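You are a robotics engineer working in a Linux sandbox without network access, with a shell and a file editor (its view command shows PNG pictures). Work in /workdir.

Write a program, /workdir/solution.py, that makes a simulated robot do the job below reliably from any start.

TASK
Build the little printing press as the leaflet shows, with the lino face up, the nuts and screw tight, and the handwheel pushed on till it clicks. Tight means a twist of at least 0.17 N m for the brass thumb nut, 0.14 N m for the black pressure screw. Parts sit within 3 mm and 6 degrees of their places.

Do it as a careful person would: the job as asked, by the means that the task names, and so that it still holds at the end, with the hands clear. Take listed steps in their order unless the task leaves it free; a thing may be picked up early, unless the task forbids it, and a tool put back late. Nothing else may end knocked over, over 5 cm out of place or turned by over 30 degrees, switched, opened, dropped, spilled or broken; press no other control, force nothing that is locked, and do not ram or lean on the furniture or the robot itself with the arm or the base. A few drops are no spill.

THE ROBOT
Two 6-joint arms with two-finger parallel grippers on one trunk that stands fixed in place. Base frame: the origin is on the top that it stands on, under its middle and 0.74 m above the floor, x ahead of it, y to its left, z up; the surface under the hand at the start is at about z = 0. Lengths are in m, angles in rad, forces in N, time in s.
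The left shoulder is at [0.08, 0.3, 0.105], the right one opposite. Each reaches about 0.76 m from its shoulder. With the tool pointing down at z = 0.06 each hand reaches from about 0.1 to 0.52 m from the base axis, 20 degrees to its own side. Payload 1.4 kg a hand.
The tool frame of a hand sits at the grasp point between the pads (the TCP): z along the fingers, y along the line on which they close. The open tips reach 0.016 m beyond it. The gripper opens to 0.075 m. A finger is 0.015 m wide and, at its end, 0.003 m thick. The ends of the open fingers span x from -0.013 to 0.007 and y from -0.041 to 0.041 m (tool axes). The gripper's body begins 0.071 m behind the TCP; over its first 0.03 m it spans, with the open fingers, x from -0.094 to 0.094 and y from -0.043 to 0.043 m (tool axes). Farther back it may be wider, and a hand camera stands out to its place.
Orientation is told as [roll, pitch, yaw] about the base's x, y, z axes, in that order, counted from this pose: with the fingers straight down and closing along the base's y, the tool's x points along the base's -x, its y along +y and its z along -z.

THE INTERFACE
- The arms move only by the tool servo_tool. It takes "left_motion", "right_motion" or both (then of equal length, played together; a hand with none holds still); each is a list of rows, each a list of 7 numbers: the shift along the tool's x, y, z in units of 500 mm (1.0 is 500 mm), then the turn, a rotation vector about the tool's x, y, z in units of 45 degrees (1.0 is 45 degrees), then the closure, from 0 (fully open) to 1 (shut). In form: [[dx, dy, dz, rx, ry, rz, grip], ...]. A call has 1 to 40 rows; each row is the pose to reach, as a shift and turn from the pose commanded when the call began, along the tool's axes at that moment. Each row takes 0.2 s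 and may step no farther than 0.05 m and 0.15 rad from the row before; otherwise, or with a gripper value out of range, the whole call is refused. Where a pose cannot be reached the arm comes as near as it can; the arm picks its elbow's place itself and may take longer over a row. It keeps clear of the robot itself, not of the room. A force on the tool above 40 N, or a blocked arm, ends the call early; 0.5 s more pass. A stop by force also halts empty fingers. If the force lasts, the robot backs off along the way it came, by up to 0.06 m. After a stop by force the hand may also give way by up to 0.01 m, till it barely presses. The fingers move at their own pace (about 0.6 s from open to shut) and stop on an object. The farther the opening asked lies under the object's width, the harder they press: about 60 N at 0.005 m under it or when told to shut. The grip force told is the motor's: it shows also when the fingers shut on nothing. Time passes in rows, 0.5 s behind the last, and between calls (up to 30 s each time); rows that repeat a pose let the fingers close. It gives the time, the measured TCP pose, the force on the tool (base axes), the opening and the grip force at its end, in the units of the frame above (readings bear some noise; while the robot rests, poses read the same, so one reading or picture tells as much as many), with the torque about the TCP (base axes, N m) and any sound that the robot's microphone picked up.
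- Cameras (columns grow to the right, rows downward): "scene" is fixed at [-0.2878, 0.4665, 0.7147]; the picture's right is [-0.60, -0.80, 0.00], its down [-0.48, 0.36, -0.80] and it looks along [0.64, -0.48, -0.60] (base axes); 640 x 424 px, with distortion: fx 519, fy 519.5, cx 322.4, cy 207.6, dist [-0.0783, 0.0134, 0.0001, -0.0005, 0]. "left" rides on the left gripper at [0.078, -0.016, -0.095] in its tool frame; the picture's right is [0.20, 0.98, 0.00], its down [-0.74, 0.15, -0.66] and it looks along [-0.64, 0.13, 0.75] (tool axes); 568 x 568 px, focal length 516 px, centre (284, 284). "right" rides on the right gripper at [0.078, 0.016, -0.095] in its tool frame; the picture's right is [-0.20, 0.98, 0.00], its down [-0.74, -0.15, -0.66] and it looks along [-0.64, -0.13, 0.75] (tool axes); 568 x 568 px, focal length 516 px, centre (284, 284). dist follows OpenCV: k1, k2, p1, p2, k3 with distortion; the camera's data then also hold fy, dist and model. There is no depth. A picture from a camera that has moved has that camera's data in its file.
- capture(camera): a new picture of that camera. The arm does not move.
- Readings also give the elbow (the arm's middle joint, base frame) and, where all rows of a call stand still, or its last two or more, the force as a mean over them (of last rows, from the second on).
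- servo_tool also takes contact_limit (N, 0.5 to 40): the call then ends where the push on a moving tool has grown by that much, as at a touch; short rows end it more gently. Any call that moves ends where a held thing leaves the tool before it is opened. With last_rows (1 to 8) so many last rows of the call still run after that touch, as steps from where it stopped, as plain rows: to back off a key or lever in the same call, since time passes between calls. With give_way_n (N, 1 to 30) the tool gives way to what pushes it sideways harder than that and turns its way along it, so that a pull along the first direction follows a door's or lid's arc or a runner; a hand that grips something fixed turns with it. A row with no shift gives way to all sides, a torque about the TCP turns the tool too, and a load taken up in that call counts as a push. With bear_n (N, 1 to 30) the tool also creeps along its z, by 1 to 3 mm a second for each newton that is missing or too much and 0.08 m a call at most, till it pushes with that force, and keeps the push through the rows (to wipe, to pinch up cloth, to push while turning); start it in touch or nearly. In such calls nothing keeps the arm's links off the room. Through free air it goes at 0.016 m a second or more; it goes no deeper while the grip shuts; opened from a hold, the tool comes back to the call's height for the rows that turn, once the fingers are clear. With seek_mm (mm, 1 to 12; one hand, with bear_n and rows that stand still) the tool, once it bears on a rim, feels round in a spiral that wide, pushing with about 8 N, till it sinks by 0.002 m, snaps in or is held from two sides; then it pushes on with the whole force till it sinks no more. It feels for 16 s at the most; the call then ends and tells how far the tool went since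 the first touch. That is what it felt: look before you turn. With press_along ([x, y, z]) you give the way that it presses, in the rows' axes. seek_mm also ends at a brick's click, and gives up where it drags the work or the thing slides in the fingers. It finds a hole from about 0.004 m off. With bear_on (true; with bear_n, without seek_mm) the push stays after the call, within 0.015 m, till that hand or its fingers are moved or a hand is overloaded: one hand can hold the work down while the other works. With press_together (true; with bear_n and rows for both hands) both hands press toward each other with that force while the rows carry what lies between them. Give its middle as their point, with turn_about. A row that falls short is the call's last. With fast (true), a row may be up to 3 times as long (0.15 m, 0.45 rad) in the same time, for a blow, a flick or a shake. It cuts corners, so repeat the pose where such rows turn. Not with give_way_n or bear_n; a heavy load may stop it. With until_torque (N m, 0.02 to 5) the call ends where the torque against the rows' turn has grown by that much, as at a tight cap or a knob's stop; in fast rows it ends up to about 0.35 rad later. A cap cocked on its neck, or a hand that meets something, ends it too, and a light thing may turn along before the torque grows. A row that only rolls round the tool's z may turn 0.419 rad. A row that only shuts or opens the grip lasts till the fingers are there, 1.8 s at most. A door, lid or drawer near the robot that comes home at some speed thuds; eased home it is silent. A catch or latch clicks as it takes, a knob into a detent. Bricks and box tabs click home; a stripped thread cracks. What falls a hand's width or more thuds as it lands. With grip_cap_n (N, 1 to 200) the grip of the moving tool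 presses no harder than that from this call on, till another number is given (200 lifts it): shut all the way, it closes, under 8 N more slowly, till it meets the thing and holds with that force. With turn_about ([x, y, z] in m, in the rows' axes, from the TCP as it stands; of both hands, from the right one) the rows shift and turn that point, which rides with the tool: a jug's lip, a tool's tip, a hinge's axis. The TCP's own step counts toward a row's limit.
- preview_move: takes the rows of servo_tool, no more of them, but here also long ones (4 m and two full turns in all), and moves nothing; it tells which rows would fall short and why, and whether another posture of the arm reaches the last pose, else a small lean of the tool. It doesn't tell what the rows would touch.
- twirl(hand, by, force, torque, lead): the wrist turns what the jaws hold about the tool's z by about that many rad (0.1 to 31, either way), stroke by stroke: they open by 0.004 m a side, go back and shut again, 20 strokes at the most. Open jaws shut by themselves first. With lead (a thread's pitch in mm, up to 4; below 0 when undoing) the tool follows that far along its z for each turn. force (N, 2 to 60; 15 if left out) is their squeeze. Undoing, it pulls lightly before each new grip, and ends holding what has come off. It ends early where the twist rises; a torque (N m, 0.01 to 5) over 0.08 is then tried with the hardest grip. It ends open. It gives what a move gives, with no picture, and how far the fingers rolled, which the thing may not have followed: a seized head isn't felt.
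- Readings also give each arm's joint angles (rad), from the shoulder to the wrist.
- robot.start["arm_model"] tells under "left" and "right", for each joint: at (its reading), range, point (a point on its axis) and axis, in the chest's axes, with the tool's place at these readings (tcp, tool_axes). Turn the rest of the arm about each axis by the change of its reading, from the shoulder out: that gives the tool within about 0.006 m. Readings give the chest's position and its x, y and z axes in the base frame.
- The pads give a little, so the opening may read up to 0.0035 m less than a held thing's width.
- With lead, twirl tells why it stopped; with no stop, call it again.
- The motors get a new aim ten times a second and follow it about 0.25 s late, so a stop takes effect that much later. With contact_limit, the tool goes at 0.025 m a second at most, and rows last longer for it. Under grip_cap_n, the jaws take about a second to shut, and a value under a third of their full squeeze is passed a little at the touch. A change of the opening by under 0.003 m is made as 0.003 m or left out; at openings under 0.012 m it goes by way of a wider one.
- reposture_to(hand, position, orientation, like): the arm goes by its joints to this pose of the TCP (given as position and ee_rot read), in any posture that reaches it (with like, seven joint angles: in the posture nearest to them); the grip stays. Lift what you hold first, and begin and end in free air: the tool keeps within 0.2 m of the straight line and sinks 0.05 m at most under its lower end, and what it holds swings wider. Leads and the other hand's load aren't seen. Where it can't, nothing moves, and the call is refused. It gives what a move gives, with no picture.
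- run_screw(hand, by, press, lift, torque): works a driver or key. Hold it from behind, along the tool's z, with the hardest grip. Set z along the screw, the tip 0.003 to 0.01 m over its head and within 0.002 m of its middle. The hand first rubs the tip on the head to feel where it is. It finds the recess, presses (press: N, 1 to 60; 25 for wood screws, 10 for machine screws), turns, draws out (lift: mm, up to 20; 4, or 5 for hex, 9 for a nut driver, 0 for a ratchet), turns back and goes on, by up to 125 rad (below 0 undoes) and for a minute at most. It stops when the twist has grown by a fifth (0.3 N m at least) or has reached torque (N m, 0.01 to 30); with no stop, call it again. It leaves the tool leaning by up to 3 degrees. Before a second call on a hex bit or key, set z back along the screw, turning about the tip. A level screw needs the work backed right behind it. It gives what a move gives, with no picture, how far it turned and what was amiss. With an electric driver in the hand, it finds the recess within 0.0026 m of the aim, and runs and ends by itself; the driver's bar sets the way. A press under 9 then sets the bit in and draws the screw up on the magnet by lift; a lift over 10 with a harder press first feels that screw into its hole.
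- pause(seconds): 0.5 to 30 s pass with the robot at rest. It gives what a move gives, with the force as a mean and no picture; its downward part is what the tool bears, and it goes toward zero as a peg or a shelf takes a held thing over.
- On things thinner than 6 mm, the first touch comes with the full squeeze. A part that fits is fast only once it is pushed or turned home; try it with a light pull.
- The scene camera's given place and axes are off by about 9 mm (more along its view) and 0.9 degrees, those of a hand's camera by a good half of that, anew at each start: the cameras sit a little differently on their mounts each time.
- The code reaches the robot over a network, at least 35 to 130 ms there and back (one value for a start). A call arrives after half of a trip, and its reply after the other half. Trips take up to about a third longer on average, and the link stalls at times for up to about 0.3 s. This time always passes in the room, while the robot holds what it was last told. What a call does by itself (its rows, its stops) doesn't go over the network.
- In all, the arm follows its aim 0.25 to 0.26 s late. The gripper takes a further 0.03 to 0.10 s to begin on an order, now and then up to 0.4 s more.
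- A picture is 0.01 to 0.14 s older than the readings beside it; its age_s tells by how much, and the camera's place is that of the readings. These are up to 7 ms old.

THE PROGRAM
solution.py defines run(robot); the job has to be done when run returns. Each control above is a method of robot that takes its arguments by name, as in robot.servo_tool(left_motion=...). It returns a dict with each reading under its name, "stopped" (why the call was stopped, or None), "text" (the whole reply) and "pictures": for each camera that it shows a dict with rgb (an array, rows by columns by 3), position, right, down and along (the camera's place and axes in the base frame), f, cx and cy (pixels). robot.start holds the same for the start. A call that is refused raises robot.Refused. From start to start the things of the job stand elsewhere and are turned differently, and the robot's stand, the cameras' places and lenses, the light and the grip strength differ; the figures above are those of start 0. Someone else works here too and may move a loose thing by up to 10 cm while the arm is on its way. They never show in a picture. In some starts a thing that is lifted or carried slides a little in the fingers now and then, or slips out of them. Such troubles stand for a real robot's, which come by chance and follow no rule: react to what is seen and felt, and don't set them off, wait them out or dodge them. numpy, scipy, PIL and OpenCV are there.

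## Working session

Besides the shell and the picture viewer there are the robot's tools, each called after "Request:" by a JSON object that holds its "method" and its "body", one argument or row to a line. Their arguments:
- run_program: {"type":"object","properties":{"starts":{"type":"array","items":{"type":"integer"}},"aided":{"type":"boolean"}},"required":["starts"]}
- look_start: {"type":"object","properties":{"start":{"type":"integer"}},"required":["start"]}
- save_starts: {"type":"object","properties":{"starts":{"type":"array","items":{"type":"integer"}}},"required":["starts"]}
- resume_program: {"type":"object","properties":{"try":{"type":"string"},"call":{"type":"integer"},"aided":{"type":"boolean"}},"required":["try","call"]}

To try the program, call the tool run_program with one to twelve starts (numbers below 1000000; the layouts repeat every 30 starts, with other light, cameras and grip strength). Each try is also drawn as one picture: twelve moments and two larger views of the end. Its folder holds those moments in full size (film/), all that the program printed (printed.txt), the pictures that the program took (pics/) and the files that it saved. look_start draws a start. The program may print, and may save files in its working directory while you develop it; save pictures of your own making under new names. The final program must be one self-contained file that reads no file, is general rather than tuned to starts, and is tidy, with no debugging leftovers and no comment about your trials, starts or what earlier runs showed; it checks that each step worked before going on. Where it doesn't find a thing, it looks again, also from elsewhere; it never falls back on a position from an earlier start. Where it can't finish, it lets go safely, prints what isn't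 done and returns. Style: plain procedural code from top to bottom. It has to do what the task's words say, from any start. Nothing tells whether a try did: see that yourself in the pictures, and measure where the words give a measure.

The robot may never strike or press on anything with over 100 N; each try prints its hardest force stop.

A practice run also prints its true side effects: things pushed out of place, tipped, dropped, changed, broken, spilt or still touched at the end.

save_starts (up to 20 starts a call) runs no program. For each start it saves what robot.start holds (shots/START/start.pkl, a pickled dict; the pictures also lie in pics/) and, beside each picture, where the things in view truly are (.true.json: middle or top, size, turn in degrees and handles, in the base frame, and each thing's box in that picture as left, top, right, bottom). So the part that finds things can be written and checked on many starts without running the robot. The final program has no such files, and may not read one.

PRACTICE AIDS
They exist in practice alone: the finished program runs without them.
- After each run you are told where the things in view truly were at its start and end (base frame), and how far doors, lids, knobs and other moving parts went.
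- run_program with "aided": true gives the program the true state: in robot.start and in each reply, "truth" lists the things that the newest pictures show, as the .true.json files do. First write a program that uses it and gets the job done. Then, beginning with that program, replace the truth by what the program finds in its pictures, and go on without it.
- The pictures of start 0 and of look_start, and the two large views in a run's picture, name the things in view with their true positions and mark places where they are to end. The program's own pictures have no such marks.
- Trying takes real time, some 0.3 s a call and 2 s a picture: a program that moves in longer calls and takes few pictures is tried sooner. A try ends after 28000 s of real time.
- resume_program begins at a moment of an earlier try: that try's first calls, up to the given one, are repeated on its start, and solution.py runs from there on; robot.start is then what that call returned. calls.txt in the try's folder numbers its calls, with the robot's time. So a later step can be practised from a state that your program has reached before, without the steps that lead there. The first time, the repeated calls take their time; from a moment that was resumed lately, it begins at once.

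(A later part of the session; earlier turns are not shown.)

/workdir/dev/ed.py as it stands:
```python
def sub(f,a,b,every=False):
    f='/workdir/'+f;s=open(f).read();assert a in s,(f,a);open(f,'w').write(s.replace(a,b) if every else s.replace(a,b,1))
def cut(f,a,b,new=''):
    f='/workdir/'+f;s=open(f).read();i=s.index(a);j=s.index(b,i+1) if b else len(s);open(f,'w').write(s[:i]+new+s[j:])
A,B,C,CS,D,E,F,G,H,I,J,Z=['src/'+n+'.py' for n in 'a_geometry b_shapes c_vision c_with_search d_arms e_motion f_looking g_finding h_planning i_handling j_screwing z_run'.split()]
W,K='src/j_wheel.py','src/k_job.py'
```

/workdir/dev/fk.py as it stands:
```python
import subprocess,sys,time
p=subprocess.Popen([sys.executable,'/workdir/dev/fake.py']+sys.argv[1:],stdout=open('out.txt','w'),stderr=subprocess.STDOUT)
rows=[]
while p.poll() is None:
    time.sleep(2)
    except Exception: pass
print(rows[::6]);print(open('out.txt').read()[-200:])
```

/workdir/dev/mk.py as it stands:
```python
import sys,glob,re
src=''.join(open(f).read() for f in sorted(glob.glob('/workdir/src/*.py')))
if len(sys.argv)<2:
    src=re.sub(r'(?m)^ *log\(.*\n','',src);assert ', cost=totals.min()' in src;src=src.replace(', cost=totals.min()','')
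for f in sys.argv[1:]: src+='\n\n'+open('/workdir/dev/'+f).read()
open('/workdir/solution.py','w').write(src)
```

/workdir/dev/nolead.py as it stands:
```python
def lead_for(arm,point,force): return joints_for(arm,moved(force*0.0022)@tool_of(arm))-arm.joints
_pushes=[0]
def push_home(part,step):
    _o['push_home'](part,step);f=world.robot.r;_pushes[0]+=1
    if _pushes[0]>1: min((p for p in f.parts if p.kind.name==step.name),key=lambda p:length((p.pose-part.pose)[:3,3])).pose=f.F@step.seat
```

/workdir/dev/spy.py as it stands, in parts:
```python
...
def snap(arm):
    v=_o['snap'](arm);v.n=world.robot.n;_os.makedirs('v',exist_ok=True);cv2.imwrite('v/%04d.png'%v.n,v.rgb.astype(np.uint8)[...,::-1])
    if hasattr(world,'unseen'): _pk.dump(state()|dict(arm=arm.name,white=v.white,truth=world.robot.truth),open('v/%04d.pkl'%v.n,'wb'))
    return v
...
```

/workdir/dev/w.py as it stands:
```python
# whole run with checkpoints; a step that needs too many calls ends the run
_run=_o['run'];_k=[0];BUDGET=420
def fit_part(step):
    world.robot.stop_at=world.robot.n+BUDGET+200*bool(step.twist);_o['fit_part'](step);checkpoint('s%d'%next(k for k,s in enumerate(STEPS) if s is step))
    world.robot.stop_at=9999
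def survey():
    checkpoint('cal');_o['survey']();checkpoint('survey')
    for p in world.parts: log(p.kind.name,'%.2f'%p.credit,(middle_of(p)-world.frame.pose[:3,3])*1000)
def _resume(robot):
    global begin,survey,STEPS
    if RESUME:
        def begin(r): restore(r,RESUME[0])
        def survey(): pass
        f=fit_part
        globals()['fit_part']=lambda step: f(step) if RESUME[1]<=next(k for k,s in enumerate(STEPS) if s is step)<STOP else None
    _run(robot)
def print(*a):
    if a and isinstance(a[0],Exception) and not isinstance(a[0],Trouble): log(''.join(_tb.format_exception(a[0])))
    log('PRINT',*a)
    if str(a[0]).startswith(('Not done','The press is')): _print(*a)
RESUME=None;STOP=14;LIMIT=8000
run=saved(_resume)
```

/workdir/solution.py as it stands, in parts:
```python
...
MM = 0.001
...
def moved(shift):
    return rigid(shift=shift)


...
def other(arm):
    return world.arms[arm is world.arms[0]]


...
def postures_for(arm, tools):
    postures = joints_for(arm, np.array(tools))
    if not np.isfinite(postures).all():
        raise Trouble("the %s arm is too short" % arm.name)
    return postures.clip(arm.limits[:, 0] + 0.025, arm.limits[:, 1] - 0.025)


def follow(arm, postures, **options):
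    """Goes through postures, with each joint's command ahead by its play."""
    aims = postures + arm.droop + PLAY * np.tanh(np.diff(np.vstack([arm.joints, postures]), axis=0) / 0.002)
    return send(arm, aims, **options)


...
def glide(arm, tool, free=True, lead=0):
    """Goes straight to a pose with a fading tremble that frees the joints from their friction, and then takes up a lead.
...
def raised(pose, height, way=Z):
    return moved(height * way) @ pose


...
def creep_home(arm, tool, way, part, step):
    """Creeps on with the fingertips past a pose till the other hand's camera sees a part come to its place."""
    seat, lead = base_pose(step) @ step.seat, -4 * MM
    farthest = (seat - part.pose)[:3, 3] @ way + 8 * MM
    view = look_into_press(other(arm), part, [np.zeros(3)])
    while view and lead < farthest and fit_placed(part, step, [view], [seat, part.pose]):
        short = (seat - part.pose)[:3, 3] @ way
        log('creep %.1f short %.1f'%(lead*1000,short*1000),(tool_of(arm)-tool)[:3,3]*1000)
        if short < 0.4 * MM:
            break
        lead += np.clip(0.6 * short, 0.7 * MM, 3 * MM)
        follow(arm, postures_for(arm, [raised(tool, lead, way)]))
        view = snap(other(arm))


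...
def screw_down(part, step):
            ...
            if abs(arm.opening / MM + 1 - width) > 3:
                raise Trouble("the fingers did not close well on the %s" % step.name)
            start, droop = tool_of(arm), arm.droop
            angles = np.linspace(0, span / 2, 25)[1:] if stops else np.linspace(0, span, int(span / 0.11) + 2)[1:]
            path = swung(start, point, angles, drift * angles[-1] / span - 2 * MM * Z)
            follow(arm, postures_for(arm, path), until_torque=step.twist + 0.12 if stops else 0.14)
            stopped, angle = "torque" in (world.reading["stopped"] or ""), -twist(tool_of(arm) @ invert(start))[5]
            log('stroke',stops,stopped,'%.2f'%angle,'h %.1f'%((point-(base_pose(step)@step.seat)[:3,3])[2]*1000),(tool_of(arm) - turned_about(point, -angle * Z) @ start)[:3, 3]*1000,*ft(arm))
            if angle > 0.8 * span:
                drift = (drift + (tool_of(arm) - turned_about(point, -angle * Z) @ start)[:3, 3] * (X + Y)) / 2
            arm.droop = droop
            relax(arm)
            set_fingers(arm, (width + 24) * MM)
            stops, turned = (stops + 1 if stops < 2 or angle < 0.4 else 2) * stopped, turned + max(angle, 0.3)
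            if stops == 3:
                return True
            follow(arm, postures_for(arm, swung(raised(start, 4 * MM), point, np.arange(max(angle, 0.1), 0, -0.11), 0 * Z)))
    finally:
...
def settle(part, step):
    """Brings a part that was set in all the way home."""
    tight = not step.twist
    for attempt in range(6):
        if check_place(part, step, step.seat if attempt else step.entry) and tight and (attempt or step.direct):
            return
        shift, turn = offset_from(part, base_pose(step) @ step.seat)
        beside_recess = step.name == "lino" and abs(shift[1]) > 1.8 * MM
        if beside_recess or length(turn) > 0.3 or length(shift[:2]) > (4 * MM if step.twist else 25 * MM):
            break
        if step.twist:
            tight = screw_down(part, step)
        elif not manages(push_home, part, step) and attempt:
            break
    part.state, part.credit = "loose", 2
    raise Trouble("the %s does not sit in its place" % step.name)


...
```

```bash
cd /workdir/dev; W=150 ./lg 036:124 540 604 "stroke|refit|glide" | head -30; for s in 125 135 142 145; do echo == $s; W=120 ./lg 036:$s 0 2000 "stroke" | awk 'NR%4==1' | head -16; done
```

```text
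542 refit True 0.88/1.00/0.92 [-22.8 39.4 136.7 -0.2 1 -0]
543 glide [-0.5 -0.2 0.1]
545 stroke 0 False 2.22 h 4.8 [5.9 5.6 -1.1] F [-4.5 1.4 0.1] T [6 -1 12] w 20.9 g 11
549 refit True 0.84/1.00/0.91 [-22.9 39.4 136.7 -0.3 0.9 -0]
550 glide [0.3 0 0.3]
552 stroke 0 False 2.22 h 4.9 [6.1 5.9 -0.6] F [-4.1 2.1 0.5] T [7 1 5] w 20.9 g 12
556 refit True 0.93/1.00/0.92 [-22.9 39.4 136.3 -0.3 0.9 -0]
557 glide [-0.6 0.1 0.1]
559 stroke 0 False 2.22 h 4.4 [6 6.3 -1.2] F [-4.9 3 1] T [9 -4 10] w 20.9 g 11
563 refit True 0.92/1.00/0.92 [-23.1 39.4 135.7 -0.3 1 -0]
564 glide [0.5 -0.7 1.2]
566 stroke 0 False 2.22 h 3.8 [6.3 5.9 -1] F [-4.9 3 0.8] T [7 0 10] w 20.8 g 11
570 refit True 0.94/1.00/0.88 [-22.9 39.5 135.3 -0.4 0.6 0]
571 glide [0.3 0.6 0]
573 stroke 0 False 2.22 h 3.4 [5.9 6.4 -0.8] F [-6 2.9 0] T [5 -1 10] w 20.8 g 12
577 refit True 0.91/1.00/0.90 [-22.1 39.6 134.8 -0.6 0.6 0]
578 glide [-0 0.2 0.2]
580 stroke 0 False 2.22 h 2.9 [5.2 5.4 -0.7] F [-3.8 1.6 0.2] T [2 -1 11] w 20.9 g 11
584 refit True 0.90/1.00/0.88 [-22.1 39.6 134.3 -0.5 0.6 0]
585 glide [-0 1 -0.4]
587 stroke 0 False 2.22 h 2.4 [5 5.2 -1.1] F [-5.6 3.1 0.2] T [4 -3 8] w 20.8 g 12
591 refit True 0.92/1.00/0.87 [-22.7 39.4 134.4 -0.5 0.8 0]
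592 glide [0.3 -0.3 -0]
594 stroke 0 False 2.22 h 2.5 [5.7 4.9 -1.1] F [-6.6 5.1 0.3] T [-1 -18 7] w 20.8 g 12
598 refit True 0.91/1.00/0.87 [-22.2 39.2 133.7 -0.4 0.3 0]
599 glide [-0.4 -0.3 0.6]
601 stroke 0 False 2.21 h 1.8 [4.6 6 -0.8] F [-4.8 2.5 -0.2] T [6 -3 16] w 20.9 g 12
== 125
504 stroke 0 False 2.48 h 5.5 [-0.6 1.4 -0.5] F [-2.9 -5.4 0.1] T [7 4 12] w 21.3 g 14
532 stroke 0 False 2.48 h 4.0 [-1.1 1.9 -0.4] F [-3.5 -5.3 0.3] T [4 1 8] w 20.8 g 15
560 stroke 0 False 2.48 h 3.0 [-2.1 3.8 -0.2] F [1.1 -3.1 0.2] T [3 11 9] w 20.8 g 15
588 stroke 0 False 2.48 h 1.8 [-1.7 4.4 -0.3] F [-2.8 -5.7 0.6] T [-2 12 8] w 20.8 g 14
616 stroke 1 True 0.44 h 0.2 [-0.7 2.3 -0] F [-2.2 -0.9 0.8] T [11 -9 -6] w 20.3 g 54
686 stroke 0 False 2.48 h 5.1 [-1.3 5.4 -0.6] F [-3.2 -3.4 0.4] T [11 -3 7] w 20.8 g 16
714 stroke 0 False 2.48 h 3.2 [-1.6 4.4 -0.8] F [-3.8 -3.1 0.3] T [1 8 10] w 21.3 g 15
742 stroke 0 False 2.49 h 1.6 [-0.8 4.2 -0.9] F [-6.1 -4.7 -0.9] T [9 -6 8] w 21.0 g 14
770 stroke 0 False 2.48 h 0.4 [-1.9 5 -0.8] F [-6 -4.2 0.4] T [10 -3 11] w 20.8 g 15
919 stroke 0 False 2.21 h 8.4 [-0.3 0.4 -0.3] F [0.2 -0.9 -0.1] T [-15 16 13] w 29.5 g 16
947 stroke 0 False 2.22 h 6.5 [-0.7 1.2 -0.2] F [1.5 -1.4 0.5] T [5 6 12] w 29.3 g 15
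975 stroke 0 False 2.21 h 5.2 [-2.2 4.1 -0.1] F [-3.4 -4.6 0.3] T [-19 18 9] w 29.0 g 16
1003 stroke 0 False 2.21 h 3.6 [-1.9 4.6 -0.2] F [-2.7 -4.1 -0.4] T [-18 24 10] w 29.5 g 15
1031 stroke 0 True 2.13 h 1.9 [-1.5 3.8 -0.2] F [2.4 3.8 3.9] T [-9 -2 -15] w 29.3 g 14
== 135
570 stroke 0 False 2.34 h 7.1 [-2.2 2.9 -0.9] F [-5.7 -5.4 -0.1] T [2 5 9] w 21.1 g 16
598 stroke 0 False 2.35 h 5.1 [-2.7 2.7 -0.8] F [-3.5 -4.4 0] T [-1 6 9] w 21.1 g 16
626 stroke 0 False 2.35 h 3.9 [-3.2 3.6 -0.8] F [-1.3 -1.2 -0.1] T [3 4 12] w 20.7 g 15
654 stroke 0 False 2.35 h 3.0 [-3.7 5.1 -0.6] F [-4.9 -6.3 -0.3] T [17 -2 12] w 20.7 g 15
682 stroke 0 False 1.50 h 1.0 [11.3 5.1 3] F [3 2.3 2.7] T [-4 -2 -6] w 0.0 g 39
746 stroke 0 False 2.35 h 6.0 [-1.4 2.4 -0.5] F [-5.8 -3.5 -0.4] T [12 -5 7] w 21.1 g 15
774 stroke 0 False 2.35 h 4.9 [-1.8 3.8 -0.6] F [-3 -1.7 0.2] T [-3 4 10] w 20.7 g 15
802 stroke 0 False 2.34 h 3.5 [-1 3.8 -0.3] F [-1.2 -2.8 -1] T [6 7 10] w 20.7 g 15
830 stroke 0 False 2.35 h 2.1 [-1.4 4.6 -0.5] F [-2.7 -2.3 -0.3] T [1 9 13] w 20.7 g 15
858 stroke 0 True 0.78 h 0.6 [0.2 2.7 -0.5] F [-1.2 -0.7 0.4] T [10 0 0] w 20.7 g 15
924 stroke 0 False 2.21 h 8.5 [-3.2 4.5 -0.7] F [-3.8 -4.4 0.3] T [-20 11 13] w 29.6 g 16
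952 stroke 0 False 2.22 h 6.9 [-3 6.3 -0.7] F [-4.4 -4 0.4] T [-22 7 10] w 29.6 g 16
980 stroke 0 False 2.22 h 4.6 [-3 5.3 -0.7] F [-5.2 -5.4 0] T [3 -5 10] w 29.2 g 15
1008 stroke 0 False 2.22 h 2.7 [-2.2 3.6 -0.6] F [-3.7 -7.1 0.2] T [23 -8 11] w 29.2 g 14
1036 stroke 1 True 0.19 h 1.2 [-0.6 0.1 -0.1] F [-0.9 -0.1 -0.4] T [-3 16 -6] w 29.2 g 52
== 142
564 stroke 0 False 2.35 h 5.7 [-0.7 1 -0.2] F [0.7 -1.7 0.4] T [8 3 5] w 20.8 g 15
592 stroke 0 False 2.35 h 4.3 [-2.7 3.3 -0.3] F [-3.2 -6.5 -0.3] T [9 -2 8] w 20.8 g 15
620 stroke 0 False 2.35 h 2.7 [-2.8 1.9 -0.5] F [-3.9 -8.2 0.1] T [10 -6 11] w 21.0 g 14
648 stroke 0 False 2.35 h 0.9 [-1.6 1.3 -0.5] F [-5.1 -7.2 -0.4] T [18 1 10] w 21.0 g 15
676 stroke 0 True 0.74 h -0.3 [-1.6 1 -0.7] F [-0.6 -0.9 0.3] T [8 -9 -5] w 20.8 g 15
739 stroke 0 False 2.35 h 5.6 [-2.1 3.4 -0.7] F [-4.7 -5 -1.4] T [11 -7 14] w 21.3 g 14
767 stroke 0 False 2.35 h 4.0 [-1.8 4.1 -0.8] F [-4.3 -4.4 0.3] T [4 4 10] w 21.0 g 15
795 stroke 0 False 2.35 h 2.3 [-1.2 2.2 -0.7] F [-4.9 -4.9 0.2] T [6 -3 13] w 20.8 g 15
823 stroke 0 False 2.35 h 0.5 [-2.1 1.8 -0.3] F [-1.3 -2.6 -0.2] T [-4 12 6] w 20.8 g 16
851 stroke 0 True 0.85 h -0.9 [2.3 3.7 -0.1] F [-2.4 -0.1 0.5] T [-6 0 -5] w 20.5 g 15
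917 stroke 0 False 2.09 h 6.8 [-1.5 2.9 -0.2] F [-2.3 -5.2 -0.2] T [4 10 15] w 29.3 g 15
945 stroke 0 False 2.09 h 5.5 [-2.7 3.7 -0.2] F [-4.7 -6.5 0.3] T [5 -7 12] w 29.0 g 15
973 stroke 0 False 2.08 h 4.5 [-3.9 6.1 -0.2] F [-0.4 -2.1 -0.1] T [-16 14 14] w 29.0 g 15
1001 stroke 0 False 2.08 h 3.3 [-3.1 6.3 -0] F [-1.5 -4.3 0.7] T [-11 7 9] w 29.3 g 15
1029 stroke 0 True 2.05 h 0.8 [-2.9 5.2 -0] F [0.9 2.7 3.5] T [-4 -5 -15] w 29.3 g 14
== 145
482 stroke 0 False 2.35 h 6.5 [0.7 0.7 -0.8] F [-2 -0.4 -0.7] T [3 0 9] w 20.9 g 14
510 stroke 0 False 2.35 h 5.5 [2.6 3.7 -0.9] F [-7.5 2.6 -0.1] T [0 -14 6] w 21.1 g 15
538 stroke 0 False 2.35 h 3.5 [1.9 3.9 -0.8] F [-3.4 0.2 0.9] T [7 1 8] w 21.1 g 15
566 stroke 0 False 2.36 h 2.1 [2.1 3.9 -0.9] F [-5.2 1.8 -0.6] T [6 -3 9] w 21.1 g 15
594 stroke 0 True 0.45 h 0.7 [0.1 0.9 -0.8] F [-1.2 0.4 -0.8] T [-2 -4 -9] w 20.7 g 16
656 stroke 0 False 2.09 h 4.7 [1.8 2.7 -0.9] F [-7.4 2.2 -0.6] T [7 -3 9] w 20.7 g 15
684 stroke 0 False 2.08 h 3.7 [2.8 4.9 -1.6] F [-7.5 3 -1] T [3 3 5] w 20.7 g 16
712 stroke 0 False 2.09 h 1.8 [2.3 4.2 -1.3] F [-7.6 2 -0.1] T [6 11 11] w 20.9 g 15
740 stroke 0 False 2.09 h 1.2 [3.2 4.1 -1.2] F [-9 1.5 -1] T [-1 -18 8] w 20.9 g 16
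768 stroke 0 True 2.04 h -0.6 [2.2 2.6 -0.6] F [6.8 -1.6 5.3] T [-1 16 -14] w 20.9 g 16
861 stroke 0 False 2.08 h 6.7 [-0.6 -1.3 -1.2] F [-6.5 1.8 -0.2] T [-1 30 4] w 29.5 g 16
889 stroke 0 False 2.08 h 5.2 [-0.4 -0.5 -1.1] F [-4 0.1 -1] T [8 24 11] w 29.0 g 16
917 stroke 0 False 2.09 h 3.6 [0.9 0.7 -1.1] F [-7.7 2.5 0.1] T [-2 -6 10] w 29.0 g 16
945 stroke 0 False 2.08 h 2.7 [2.4 1.9 -1.2] F [-7.2 0.6 -0.1] T [10 20 9] w 29.0 g 15
973 stroke 0 True 2.05 h 0.7 [1.3 0.2 -0.8] F [4 -0.1 4.1] T [3 11 -20] w 29.3 g 15
```

```bash
cd /workdir; diff -rq src /tmp/src_036 && echo same; cd dev; for s in 124 125 126 135 136 137 139 141 142 145; do echo == $s; W=110 ./lg 036:$s 0 2000 "creep" | head -30; done; cat w5.py
```

```text
same
== 124
== 125
813 creep -4.0 short 1.6 [4.9 0.3 0]
815 creep -3.1 short 1.6 [3.4 0.2 -2.1]
817 creep -2.1 short 1.5 [1.9 0.8 -2.1]
819 creep -1.2 short 1.4 [0.6 -0.3 -2]
821 creep -0.4 short 1.3 [0.3 1.2 -1.9]
== 126
== 135
306 creep -4.0 short 1.7 [6.2 -0 1.5]
308 creep -3.0 short 1.8 [3.4 0.4 -4]
310 creep -1.9 short 1.6 [0 -0.6 -3.3]
312 creep -0.9 short 1.6 [0.2 0.8 -2]
314 creep 0.0 short 1.6 [0.3 -1 -2.3]
316 creep 1.0 short 1.6 [0.1 1 -3.2]
318 creep 2.0 short 1.0 [-0.9 -0.8 -2.8]
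320 creep 2.7 short 0.1 [-2.6 0.9 -2.6]
== 136
311 creep -4.0 short 1.8 [5.6 1.5 -0]
313 creep -2.9 short 0.4 [3.1 0.1 -2.6]
315 creep -2.2 short 1.6 [3.1 0.9 -3.4]
317 creep -1.3 short 1.1 [2.9 0.2 -3.7]
319 creep -0.6 short 1.5 [2.5 -0 -3.2]
321 creep 0.3 short 0.5 [1.8 -0.2 -3.2]
323 creep 1.0 short 1.4 [2 -0 -2.8]
325 creep 1.8 short 1.4 [1.8 -0.1 -2.9]
327 creep 2.7 short 1.5 [2 -0.4 -2.7]
329 creep 3.6 short 1.3 [1.9 -0.3 -3.1]
331 creep 4.4 short 1.4 [2.2 -0.6 -3]
333 creep 5.2 short 1.5 [1.2 -0.3 -2.9]
335 creep 6.1 short 1.4 [1.2 -0.2 -3]
337 creep 6.9 short 1.3 [0.9 -0.2 -2.8]
339 creep 7.7 short 0.4 [0.7 -0.2 -2.7]
341 creep 8.4 short 1.3 [0.5 -0.1 -2.8]
343 creep 9.2 short 1.4 [0.5 -0 -2.9]
== 137
== 139
== 141
359 creep -4.0 short 2.1 [6.3 0.4 -0.3]
361 creep -2.7 short 2.3 [3.2 -0.4 -4.5]
363 creep -1.3 short 2.3 [1.7 0.6 -4.2]
365 creep 0.0 short 2.3 [1.8 -0.5 -4.5]
367 creep 1.4 short 2.0 [1.2 0.6 -4]
369 creep 2.6 short 2.3 [1.4 -0.1 -4.3]
371 creep 4.0 short 2.0 [0.6 0.8 -3.9]
373 creep 5.2 short 2.3 [0.7 0.5 -4.1]
375 creep 6.6 short 2.0 [0.5 0.5 -4]
377 creep 7.8 short 1.9 [0.3 0.6 -4.1]
379 creep 9.0 short 1.9 [0.1 0.7 -4]
381 creep 10.1 short 2.0 [0.1 0.7 -4.1]
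407 creep -4.0 short 2.2 [6.5 0.4 2.1]
409 creep -2.7 short 2.2 [4.1 0.5 -5.4]
411 creep -1.4 short 2.2 [3.8 -0.8 -5.5]
413 creep -0.0 short 2.1 [3.3 0.7 -5.1]
415 creep 1.2 short 2.1 [3.1 0.2 -5.1]
417 creep 2.5 short 2.2 [3 0.8 -5.1]
419 creep 3.8 short 2.1 [2.5 0.5 -5]
421 creep 5.0 short 2.1 [2.3 0.6 -5]
423 creep 6.3 short 2.4 [2.1 0.6 -5]
425 creep 7.7 short 1.9 [2 0.6 -5.1]
427 creep 8.8 short 1.9 [1.9 0.8 -4.9]
429 creep 10.0 short 2.4 [1.8 0.7 -4.9]
449 creep -4.0 short 2.2 [6.3 -0 0.6]
451 creep -2.7 short 2.3 [2.9 -0.8 -5.2]
453 creep -1.3 short 2.2 [1.4 0.2 -4.5]
455 creep 0.1 short 2.3 [1.6 -0.3 -4.4]
457 creep 1.5 short 2.3 [1.3 0.3 -4.2]
459 creep 2.8 short 2.3 [1 0 -4.2]
== 142
== 145
def _t(robot):
    restore(robot,'/workdir/runs/034_start100/v/0360.pkl');robot.stop_at=360+330
    world.reading=next(r for _,_,r in _pk.load(open('/workdir/runs/034_start100/calls.pkl','rb'))[360-277::-1] if 'time' in r)
    part=next(p for p in world.parts if p.state=='set');part.state,part.step='fitted',STEPS[4]
    bed=fitted('bed');seat=bed.step.seat
    for dx in (4,0,-2,0):
        bed.step.seat=moved(dx*MM*X)@seat;log('GOAL',dx);log('KEPT',keep_bed_home(1.5*MM))
run=saved(_t)
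```

```bash
cd /workdir/dev; cat > /tmp/e37.py <<'E'
from ed import *
sub(I,'''        follow(arm, postures_for(arm, [raised(tool, lead, way)]))
        view = snap(other(arm))
''','''        if glide(arm, raised(tool, lead, way), False) @ way < -6 * MM:
            break
        view = snap(other(arm))
''')
sub(I,'''    """Creeps on with the fingertips past a pose till the other hand's camera sees a part come to its place."""''',
'''    """Creeps on with the fingertips past a pose till the other hand's camera sees a part come to its place, or they are held up."""''')
sub(K,'abs(shift[1]) > 1.8 * MM','abs(shift[1]) > 2.1 * MM')
sub(J,'''            if angle > 0.8 * span:
''','''            if arm.opening < width / 2 * MM:
                drift = drift / 2
            elif angle > 0.8 * span:
''')
E
PYTHONPATH=. python /tmp/e37.py; cd ..; python dev/mk.py spy.py w.py w5.py; python -m py_compile solution.py && echo ok; cat dev/spy.py | head -80
```

```text
ok
import pickle as _pk,time as _tm,traceback as _tb,os as _os,glob as _gl
np.set_printoptions(precision=1,suppress=True,linewidth=200)
class Spy:
    def __init__(s,robot): s.r=robot;s.start=robot.start;s.Refused=robot.Refused;s.log=[];s.truth=None;s.n=0;s.t=0;s.stop_at=9999
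    def __getattr__(s,name):
        def call(**kw):
            assert _tm.time()-_T0<LIMIT and s.n<s.stop_at,'time is up'
            r=getattr(s.r,name)(**kw);s.n+=1;s.truth=r.get('truth',s.truth);s.t=r.get('time',s.t)
            if r.get('stopped'): log('STOPPED',r['stopped'])
            if name!='capture' and any(w in r.get('text','') for w in ('heard',)): log('SOUND',[l for l in r['text'].split('\n') if any(w in l for w in ('sound','click','thud','crack','heard'))])
            s.log.append((name,kw,{k:v for k,v in r.items() if k!='pictures'}));return r
        return call
LIMIT=5000;_T0=_tm.time();_L=open('log.txt','w');_last=[None]
def log(*a): _print('%d'%getattr(getattr(world,'robot',None),'n',0),*a,file=_L,flush=True)
_print=print
def print(*a): log('PRINT',*a)
def ft(arm): return 'F',np.array(world.reading[arm.name+'_wrist_force']),'T',np.array(world.reading[arm.name+'_wrist_torque'])*100,'w %.1f g %.0f'%(arm.opening*1000,world.reading[arm.name+'_grasp_force'])
def mm(T): return np.r_[twist(T)[:3]*1000,np.degrees(twist(T)[3:])]
def rel(p): return mm(invert(world.frame.pose)@p)
def state():
    return dict(n=world.robot.n,frame=world.frame.pose,unseen=world.unseen,margin=world.margin,failures=world.failures,
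      arms=[{k:v for k,v in vars(a).items() if k not in('held','sample')}|dict(held=next((i for i,p in enumerate(world.parts) if p is a.held),None),sample=Record(f=a.sample.f,size=a.sample.size,centre=a.sample.centre)) for a in world.arms],
      parts=[{k:v for k,v in vars(p).items() if k not in('kind','shape')}|dict(kind=p.kind.name) for p in world.parts])
def checkpoint(name): _pk.dump(state(),open('ck_%s.pkl'%name,'wb'));log('checkpoint',name,'sim %.0f real %.0f'%(world.robot.t,_tm.time()-_T0))
def restore(robot,d):
    global _T0;_T0=_tm.time()
    if isinstance(d,str): d=_pk.load(open(_gl.glob(d)[0],'rb'))
    world.robot,world.kinds,world.chance=robot,make_kinds(),np.random.default_rng(0);robot.n=d['n']
    world.frame=make_thing(frame_shape(),d['frame'],None);world.fixtures=[world.frame,make_thing(board_shape(),d['frame']),make_thing(surroundings_shape(),d['frame'])]
    world.unseen,world.margin,world.failures,world.looker=d['unseen'],d['margin'],d['failures'],None;world.mistakes=[]
    world.parts=[Record(**p|dict(kind=world.kinds[p['kind']],shape=world.kinds[p['kind']].shape)) for p in d['parts']]
    world.arms=[Record(**a|dict(held=None if a['held'] is None else world.parts[a['held']])) for a in d['arms']]
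    for p in world.parts:
        if p.state=='fitted': p.step=min((s for s in STEPS if s.name==p.kind.name),key=lambda s:length((world.frame.pose@s.seat-p.pose)[:3,3]))
    map_ground()
_o=dict(globals())
def snap(arm):
    v=_o['snap'](arm);v.n=world.robot.n;_os.makedirs('v',exist_ok=True);cv2.imwrite('v/%04d.png'%v.n,v.rgb.astype(np.uint8)[...,::-1])
    if hasattr(world,'unseen'): _pk.dump(state()|dict(arm=arm.name,white=v.white,truth=world.robot.truth),open('v/%04d.pkl'%v.n,'wb'))
    return v
def draw(view,things,tag=''):
    im=(255*(view.rgb/255.)**0.6).astype(np.uint8);U=[edge_pixels(view,invert(view.pose)@t.pose,seen_edges(view,t,scenery()))[1] for t in things]
    u=project(view,apply(invert(view.pose)@things[0].pose,things[0].shape.cloud));c=(u.min(0)+u.max(0))/2;r=min(284,(u.max(0)-u.min(0)).max()*0.7+40);c=(c.clip(r,568-r)-r).astype(int);r=int(2*r)
    im=cv2.resize(im[c[1]:c[1]+r,c[0]:c[0]+r],(400,400),interpolation=cv2.INTER_CUBIC if r<400 else cv2.INTER_AREA)
    for k,uv in enumerate(U):
        for u in uv: cv2.circle(im,tuple((((u-c+0.5)*400/r-0.5)*16).astype(int)),12,[(255,0,255),(0,255,255),(255,255,0)][k%3],-1,cv2.LINE_AA,4)
    im=np.ascontiguousarray(im[::-1,::-1]);cv2.putText(im,'%d%s %s'%(view.n,view.arm.name[0],tag),(3,16),0,0.55,(255,255,0),2);_os.makedirs('o',exist_ok=True);cv2.imwrite('o/%04d.jpg'%view.n,im[...,::-1])
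def hook(name,after):
    if name not in _o: return
    def f(*a,**k):
        r=_o[name](*a,**k);after(r,*a,**k);return r
    globals()[name]=f
sc=lambda v,p:'%.2f/%.2f/%.2f'%(*fit_score(v,p,scenery()),tint_score(v,p,scenery()))
hook('refit',lambda r,v,p,s:(log('refit',r,sc(v,p),rel(p.pose)),draw(v,[p],'refit')))
hook('examine',lambda r,v,p:(log('examine',p.kind.name,'%.2f'%p.credit,sc(v,p),rel(p.pose)),draw(v,[p],'examine')))
hook('fit_held',lambda r,v,*a:(_last[0] is not None and abs(_last[0].n-v.n)<2 or log('held',sc(v,v.arm.held),mm(v.arm.held.grasp)),draw(v,[v.arm.held],'held')))
hook('register',lambda r,v,*a:(_last.__setitem__(0,v),r or (log('register failed',sc(v,world.frame)),draw(v,[world.frame],'register'))))
def _m(r,own,side,base):
    arm=own.arm;views=[v for v in (own,side) if v];p=arm.held;log('measure',r[1]>0.6,*[sc(v,p)[:9]+':'+sc(v,world.frame)[:4] for v in views],rel(p.pose),'grasp',mm(p.grasp)[:3])
    for v in views: draw(v,[p,world.frame]+[base]*(base is not world.frame),'measure')
hook('measure',_m)
hook('plan',lambda r,p,s,t:log('plan',p.kind.name,r[0].name,'cost %.1f'%r[1].cost,'w',r[1].width,mm(r[1].pose),len(r[2])))
hook('advance',lambda r,arm,*a:log('advance short %.1f'%(r*1000),'F',np.array(world.reading[arm.name+'_wrist_force'])))
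hook('glide',lambda r,arm,tool,free=True,lead=0:log('  glide' if free else '  press',r*1000,*([] if free else ['F',np.array(world.reading[arm.name+'_wrist_force'])])))
hook('poking_pose',lambda r,p,*a:log('poke',r[0].name,a[2]*1000,rel(r[1])[:3],r[1][:3,2]))
hook('set_fingers',lambda r,arm,o,*k:o==0 and not k and log('fingers %.0f -> %.1f'%(o*1000,arm.opening*1000)))
hook('turning_pose',lambda r,*a:log('turning',r[0].name,'lean %.0f span %.0f'%(np.degrees(np.arccos(-r[1][2,2])),np.degrees(r[2]))))
hook('check_place',lambda r,p,s,pl:(log('seat',p.kind.name,r,sc(_last[0],p),rel(p.pose),rel(base_pose(s))[:3] if s.base else ''),draw(_last[0],[p,world.frame],'seat')))
def saved(f):
    def run(robot):
        spy=Spy(robot);t0=_tm.time();c0=_tm.process_time()
        try: f(spy)
        except Exception: _print(_tb.format_exc()[-500:]);log(_tb.format_exc())
        _print('real %.0f s cpu %.0f s calls %d'%(_tm.time()-t0,_tm.process_time()-c0,spy.n))
        if type(robot).__name__!='Fake': _pk.dump(spy.log,open('calls.pkl','wb'))
    return run
```

Request:
{"method": "resume_program", "body": {
  "try": "034_start100",
  "call": 360,
  "aided": true
}}

```text
start 100: the program ran to its end; ended at 1295 s after 153 calls; force stops 0; side effects: none; picture: runs/037_start100/film.png
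truly, at the start (base frame, m): bronze fork bearing middle [0.167, -0.119, 0.024], turned -138.0 degrees; black pressure block middle [0.287, 0.077, 0.014], turned -80.0 degrees; bronze fork bearing middle [0.21, 0.219, 0.024], turned -20.0 degrees; black pressure block middle [0.278, -0.047, 0.014], turned -102.0 degrees; steel roller middle [0.21, -0.337, 0.026], turned 149.0 degrees; press bed middle [0.34, 0.17, 0.021], turned -90.0 degrees; lino block middle [0.165, 0.023, 0.013], turned 32.0 degrees; black rubber roller middle [0.3, -0.325, 0.026], turned -179.0 degrees; steel yoke middle [0.35, 0.035, 0.021], turned -90.0 degrees; green bridge plate middle [0.466, -0.375, 0.015], turned 151.0 degrees; brass thumb nut middle [0.461, -0.521, 0.007], turned 121.0 degrees; brass thumb nut middle [0.409, -0.482, 0.013], turned 42.0 degrees; black pressure screw middle [0.443, 0.048, 0.021], turned -107.0 degrees; red handwheel middle [0.276, -0.442, 0.034], turned -180.0 degrees; press frame middle [0.33, -0.13, 0.079], turned -90.0 degrees; press parts board middle [0.31, -0.13, 0.015], turned -90.0 degrees
truly, at the end (base frame, m): bronze fork bearing middle [0.33, -0.089, 0.046], turned 90.0 degrees; black pressure block middle [0.287, 0.077, 0.014], turned -80.0 degrees; bronze fork bearing middle [0.33, -0.171, 0.046], turned -90.0 degrees; black pressure block middle [0.278, -0.047, 0.014], turned -102.0 degrees; steel roller middle [0.33, -0.142, 0.042], turned 0.0 degrees; press bed middle [0.329, -0.13, 0.061], turned -89.0 degrees; lino block middle [0.33, -0.129, 0.068], turned 91.0 degrees; black rubber roller middle [0.3, -0.325, 0.026], turned 177.0 degrees; green bridge plate middle [0.466, -0.375, 0.015], turned 151.0 degrees; brass thumb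 nut middle [0.461, -0.521, 0.007], turned 121.0 degrees; brass thumb nut middle [0.409, -0.482, 0.013], turned 42.0 degrees; black pressure screw middle [0.443, 0.048, 0.021], turned -103.0 degrees; red handwheel middle [0.276, -0.442, 0.034], turned -180.0 degrees; press frame middle [0.33, -0.13, 0.079], turned -90.0 degrees; press parts board middle [0.31, -0.13, 0.015], turned -90.0 degrees; press leaflet middle [0.585, -0.08, 0.133], turned -90.0 degrees
real 459 s cpu 49 s calls 513
```

```bash
cd /workdir/dev; W=130 ./lg 037:100 0 2000 "creep|GOAL|KEPT|seat|PRINT|poke|STOP"
```

```text
360 GOAL 4
368 seat bed False 0.94/0.48/0.91 [10.3 -0.3 50.5 0.5 0 0.2] 
368 poke left 6.9654576405230575 [93.2 12.2 65.4] [-0.2 -0.8 -0.6]
380 creep -4.0 short 14.2 [5.6 -0.5 1.3]
382 creep -1.0 short 6.3 [0.6 1.2 -3.8]
384 creep 2.0 short 4.3 [-1.2 1.2 -3.2]
386 creep 4.6 short 2.6 [-3.5 0.8 -4.1]
388 creep 6.2 short 0.3 [-5.3 1.8 -2.8]
395 seat bed True 0.95/0.46/0.94 [3.7 0 50.4 0.2 0.1 0.6] 
395 KEPT True
395 GOAL 0
403 seat bed False 0.66/0.47/0.91 [4.1 0.1 50.4 -0.2 0.2 0.4] 
403 poke left 4.7747876671134755 [87.6 12.1 65.8] [-0.2 -0.8 -0.6]
413 creep -4.0 short 4.1 [7.1 0.3 1.3]
415 creep -1.6 short 3.8 [1 0.9 -3.9]
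417 creep 0.7 short 2.6 [0 -0.3 -2.3]
419 creep 2.3 short 1.5 [-1.1 -0 -2.4]
421 creep 3.2 short 0.9 [-2.3 -0.7 -1]
423 creep 3.9 short -0.7 [-3.8 -0.8 -0.3]
430 seat bed True 0.94/0.46/0.91 [-1.1 -0.3 50.7 0.7 -0.2 0.4] 
430 KEPT True
430 GOAL -2
433 seat bed True 0.89/0.48/0.88 [-1 -0 50.3 0.1 0.1 0.4] 
433 poke left 1.7468705009588061 [82.5 11.3 66.7] [-0.2 -0.7 -0.7]
445 creep -4.0 short 1.4 [6.2 0.2 2]
447 creep -3.2 short 1.3 [3.9 -0.3 -0.9]
449 creep -2.4 short 1.2 [2.2 0.2 -2.3]
451 creep -1.7 short 1.0 [1.5 -0.6 -1.4]
453 creep -1.0 short -0.0 [1.1 -0.3 -2.9]
460 seat bed True 0.92/0.46/0.95 [-2.6 -0.1 50.5 0.1 -0 0.2] 
460 KEPT True
460 GOAL 0
468 seat bed False 0.79/0.65/0.60 [-14.4 1.2 47 6.6 0.2 -0] 
468 poke right 14.09266198427984 [-105.5 -3 62] [0.8 0.2 -0.5]
481 creep -4.0 short 2.2 [-5.7 -0.4 1]
483 creep -2.7 short 1.3 [-2 0.3 -0.5]
485 creep -1.9 short 2.2 [-1.8 0.3 -0.6]
487 creep -0.6 short 2.3 [-1.1 0.2 -0.9]
489 creep 0.7 short 2.2 [1.3 -0.3 -0.7]
491 creep 2.0 short 2.1 [2.5 -0.2 -1.9]
493 creep 3.3 short 2.4 [3.3 0.1 -0.8]
495 creep 4.8 short 2.1 [5.2 -0.3 -1.1]
497 creep 6.0 short 2.2 [6.2 -0.1 -0.8]
499 creep 7.3 short 2.2 [8 -1 -1.9]
501 creep 8.6 short 2.3 [9 -0.1 -0.9]
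503 creep 10.0 short 2.1 [10.5 -1.1 -1.5]
505 creep 11.3 short 1.2 [11.2 -0 -2.1]
507 creep 12.0 short 0.4 [12.2 -0.3 -1.1]
513 seat bed True 0.68/0.51/0.95 [-0.4 0.2 50.4 -0.3 0.3 0.3] 
513 KEPT True
```

```bash
cd /workdir/dev; cat > /tmp/e38.py <<'E'
from ed import *
sub(I,'''        if glide(arm, raised(tool, lead, way), False) @ way < -6 * MM:
''','''        if glide(arm, moved(lead * way + 2 * MM * Z) @ tool, False) @ way < -6 * MM:
''')
E
PYTHONPATH=. python /tmp/e38.py; cd ..; cp -r src /tmp/src_038; export OMP_NUM_THREADS=1 OPENBLAS_NUM_THREADS=1; mkdir -p /tmp/w; cd /tmp/w; time python /workdir/dev/fk.py 9 spy.py w.py stop10.py nolead.py 2>&1 | tail -5; cd /workdir; cat dev/mk.py; python dev/mk.py; python -m py_compile solution.py && wc solution.py; grep -n "log(" solution.py | head; python -m pyflakes solution.py 2>&1 | head
```

```text
  !! 428 right bridge hits frame by 2.4
The press is built.
real 162 s cpu 160 s calls 439
rows 3598 pictures 132

import sys,glob,re
src=''.join(open(f).read() for f in sorted(glob.glob('/workdir/src/*.py')))
if len(sys.argv)<2:
    src=re.sub(r'(?m)^ *log\(.*\n','',src);assert ', cost=totals.min()' in src;src=src.replace(', cost=totals.min()','')
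for f in sys.argv[1:]: src+='\n\n'+open('/workdir/dev/'+f).read()
open('/workdir/solution.py','w').write(src)
  2413  15353 119729 solution.py
589:    red, light, blue = np.moveaxis(np.log((colours + 3) / (view.white + 3)), -1, 0)
1467:            fits.append((worth + (0.1 * np.log(1 + len(seen_edges(view, part, []))) - 0.2 * lean) * (worth > 0), worth, part.pose))
python3.13: No module named pyflakes
real	2m44.111s
user	2m36.741s
sys	0m4.712s
```

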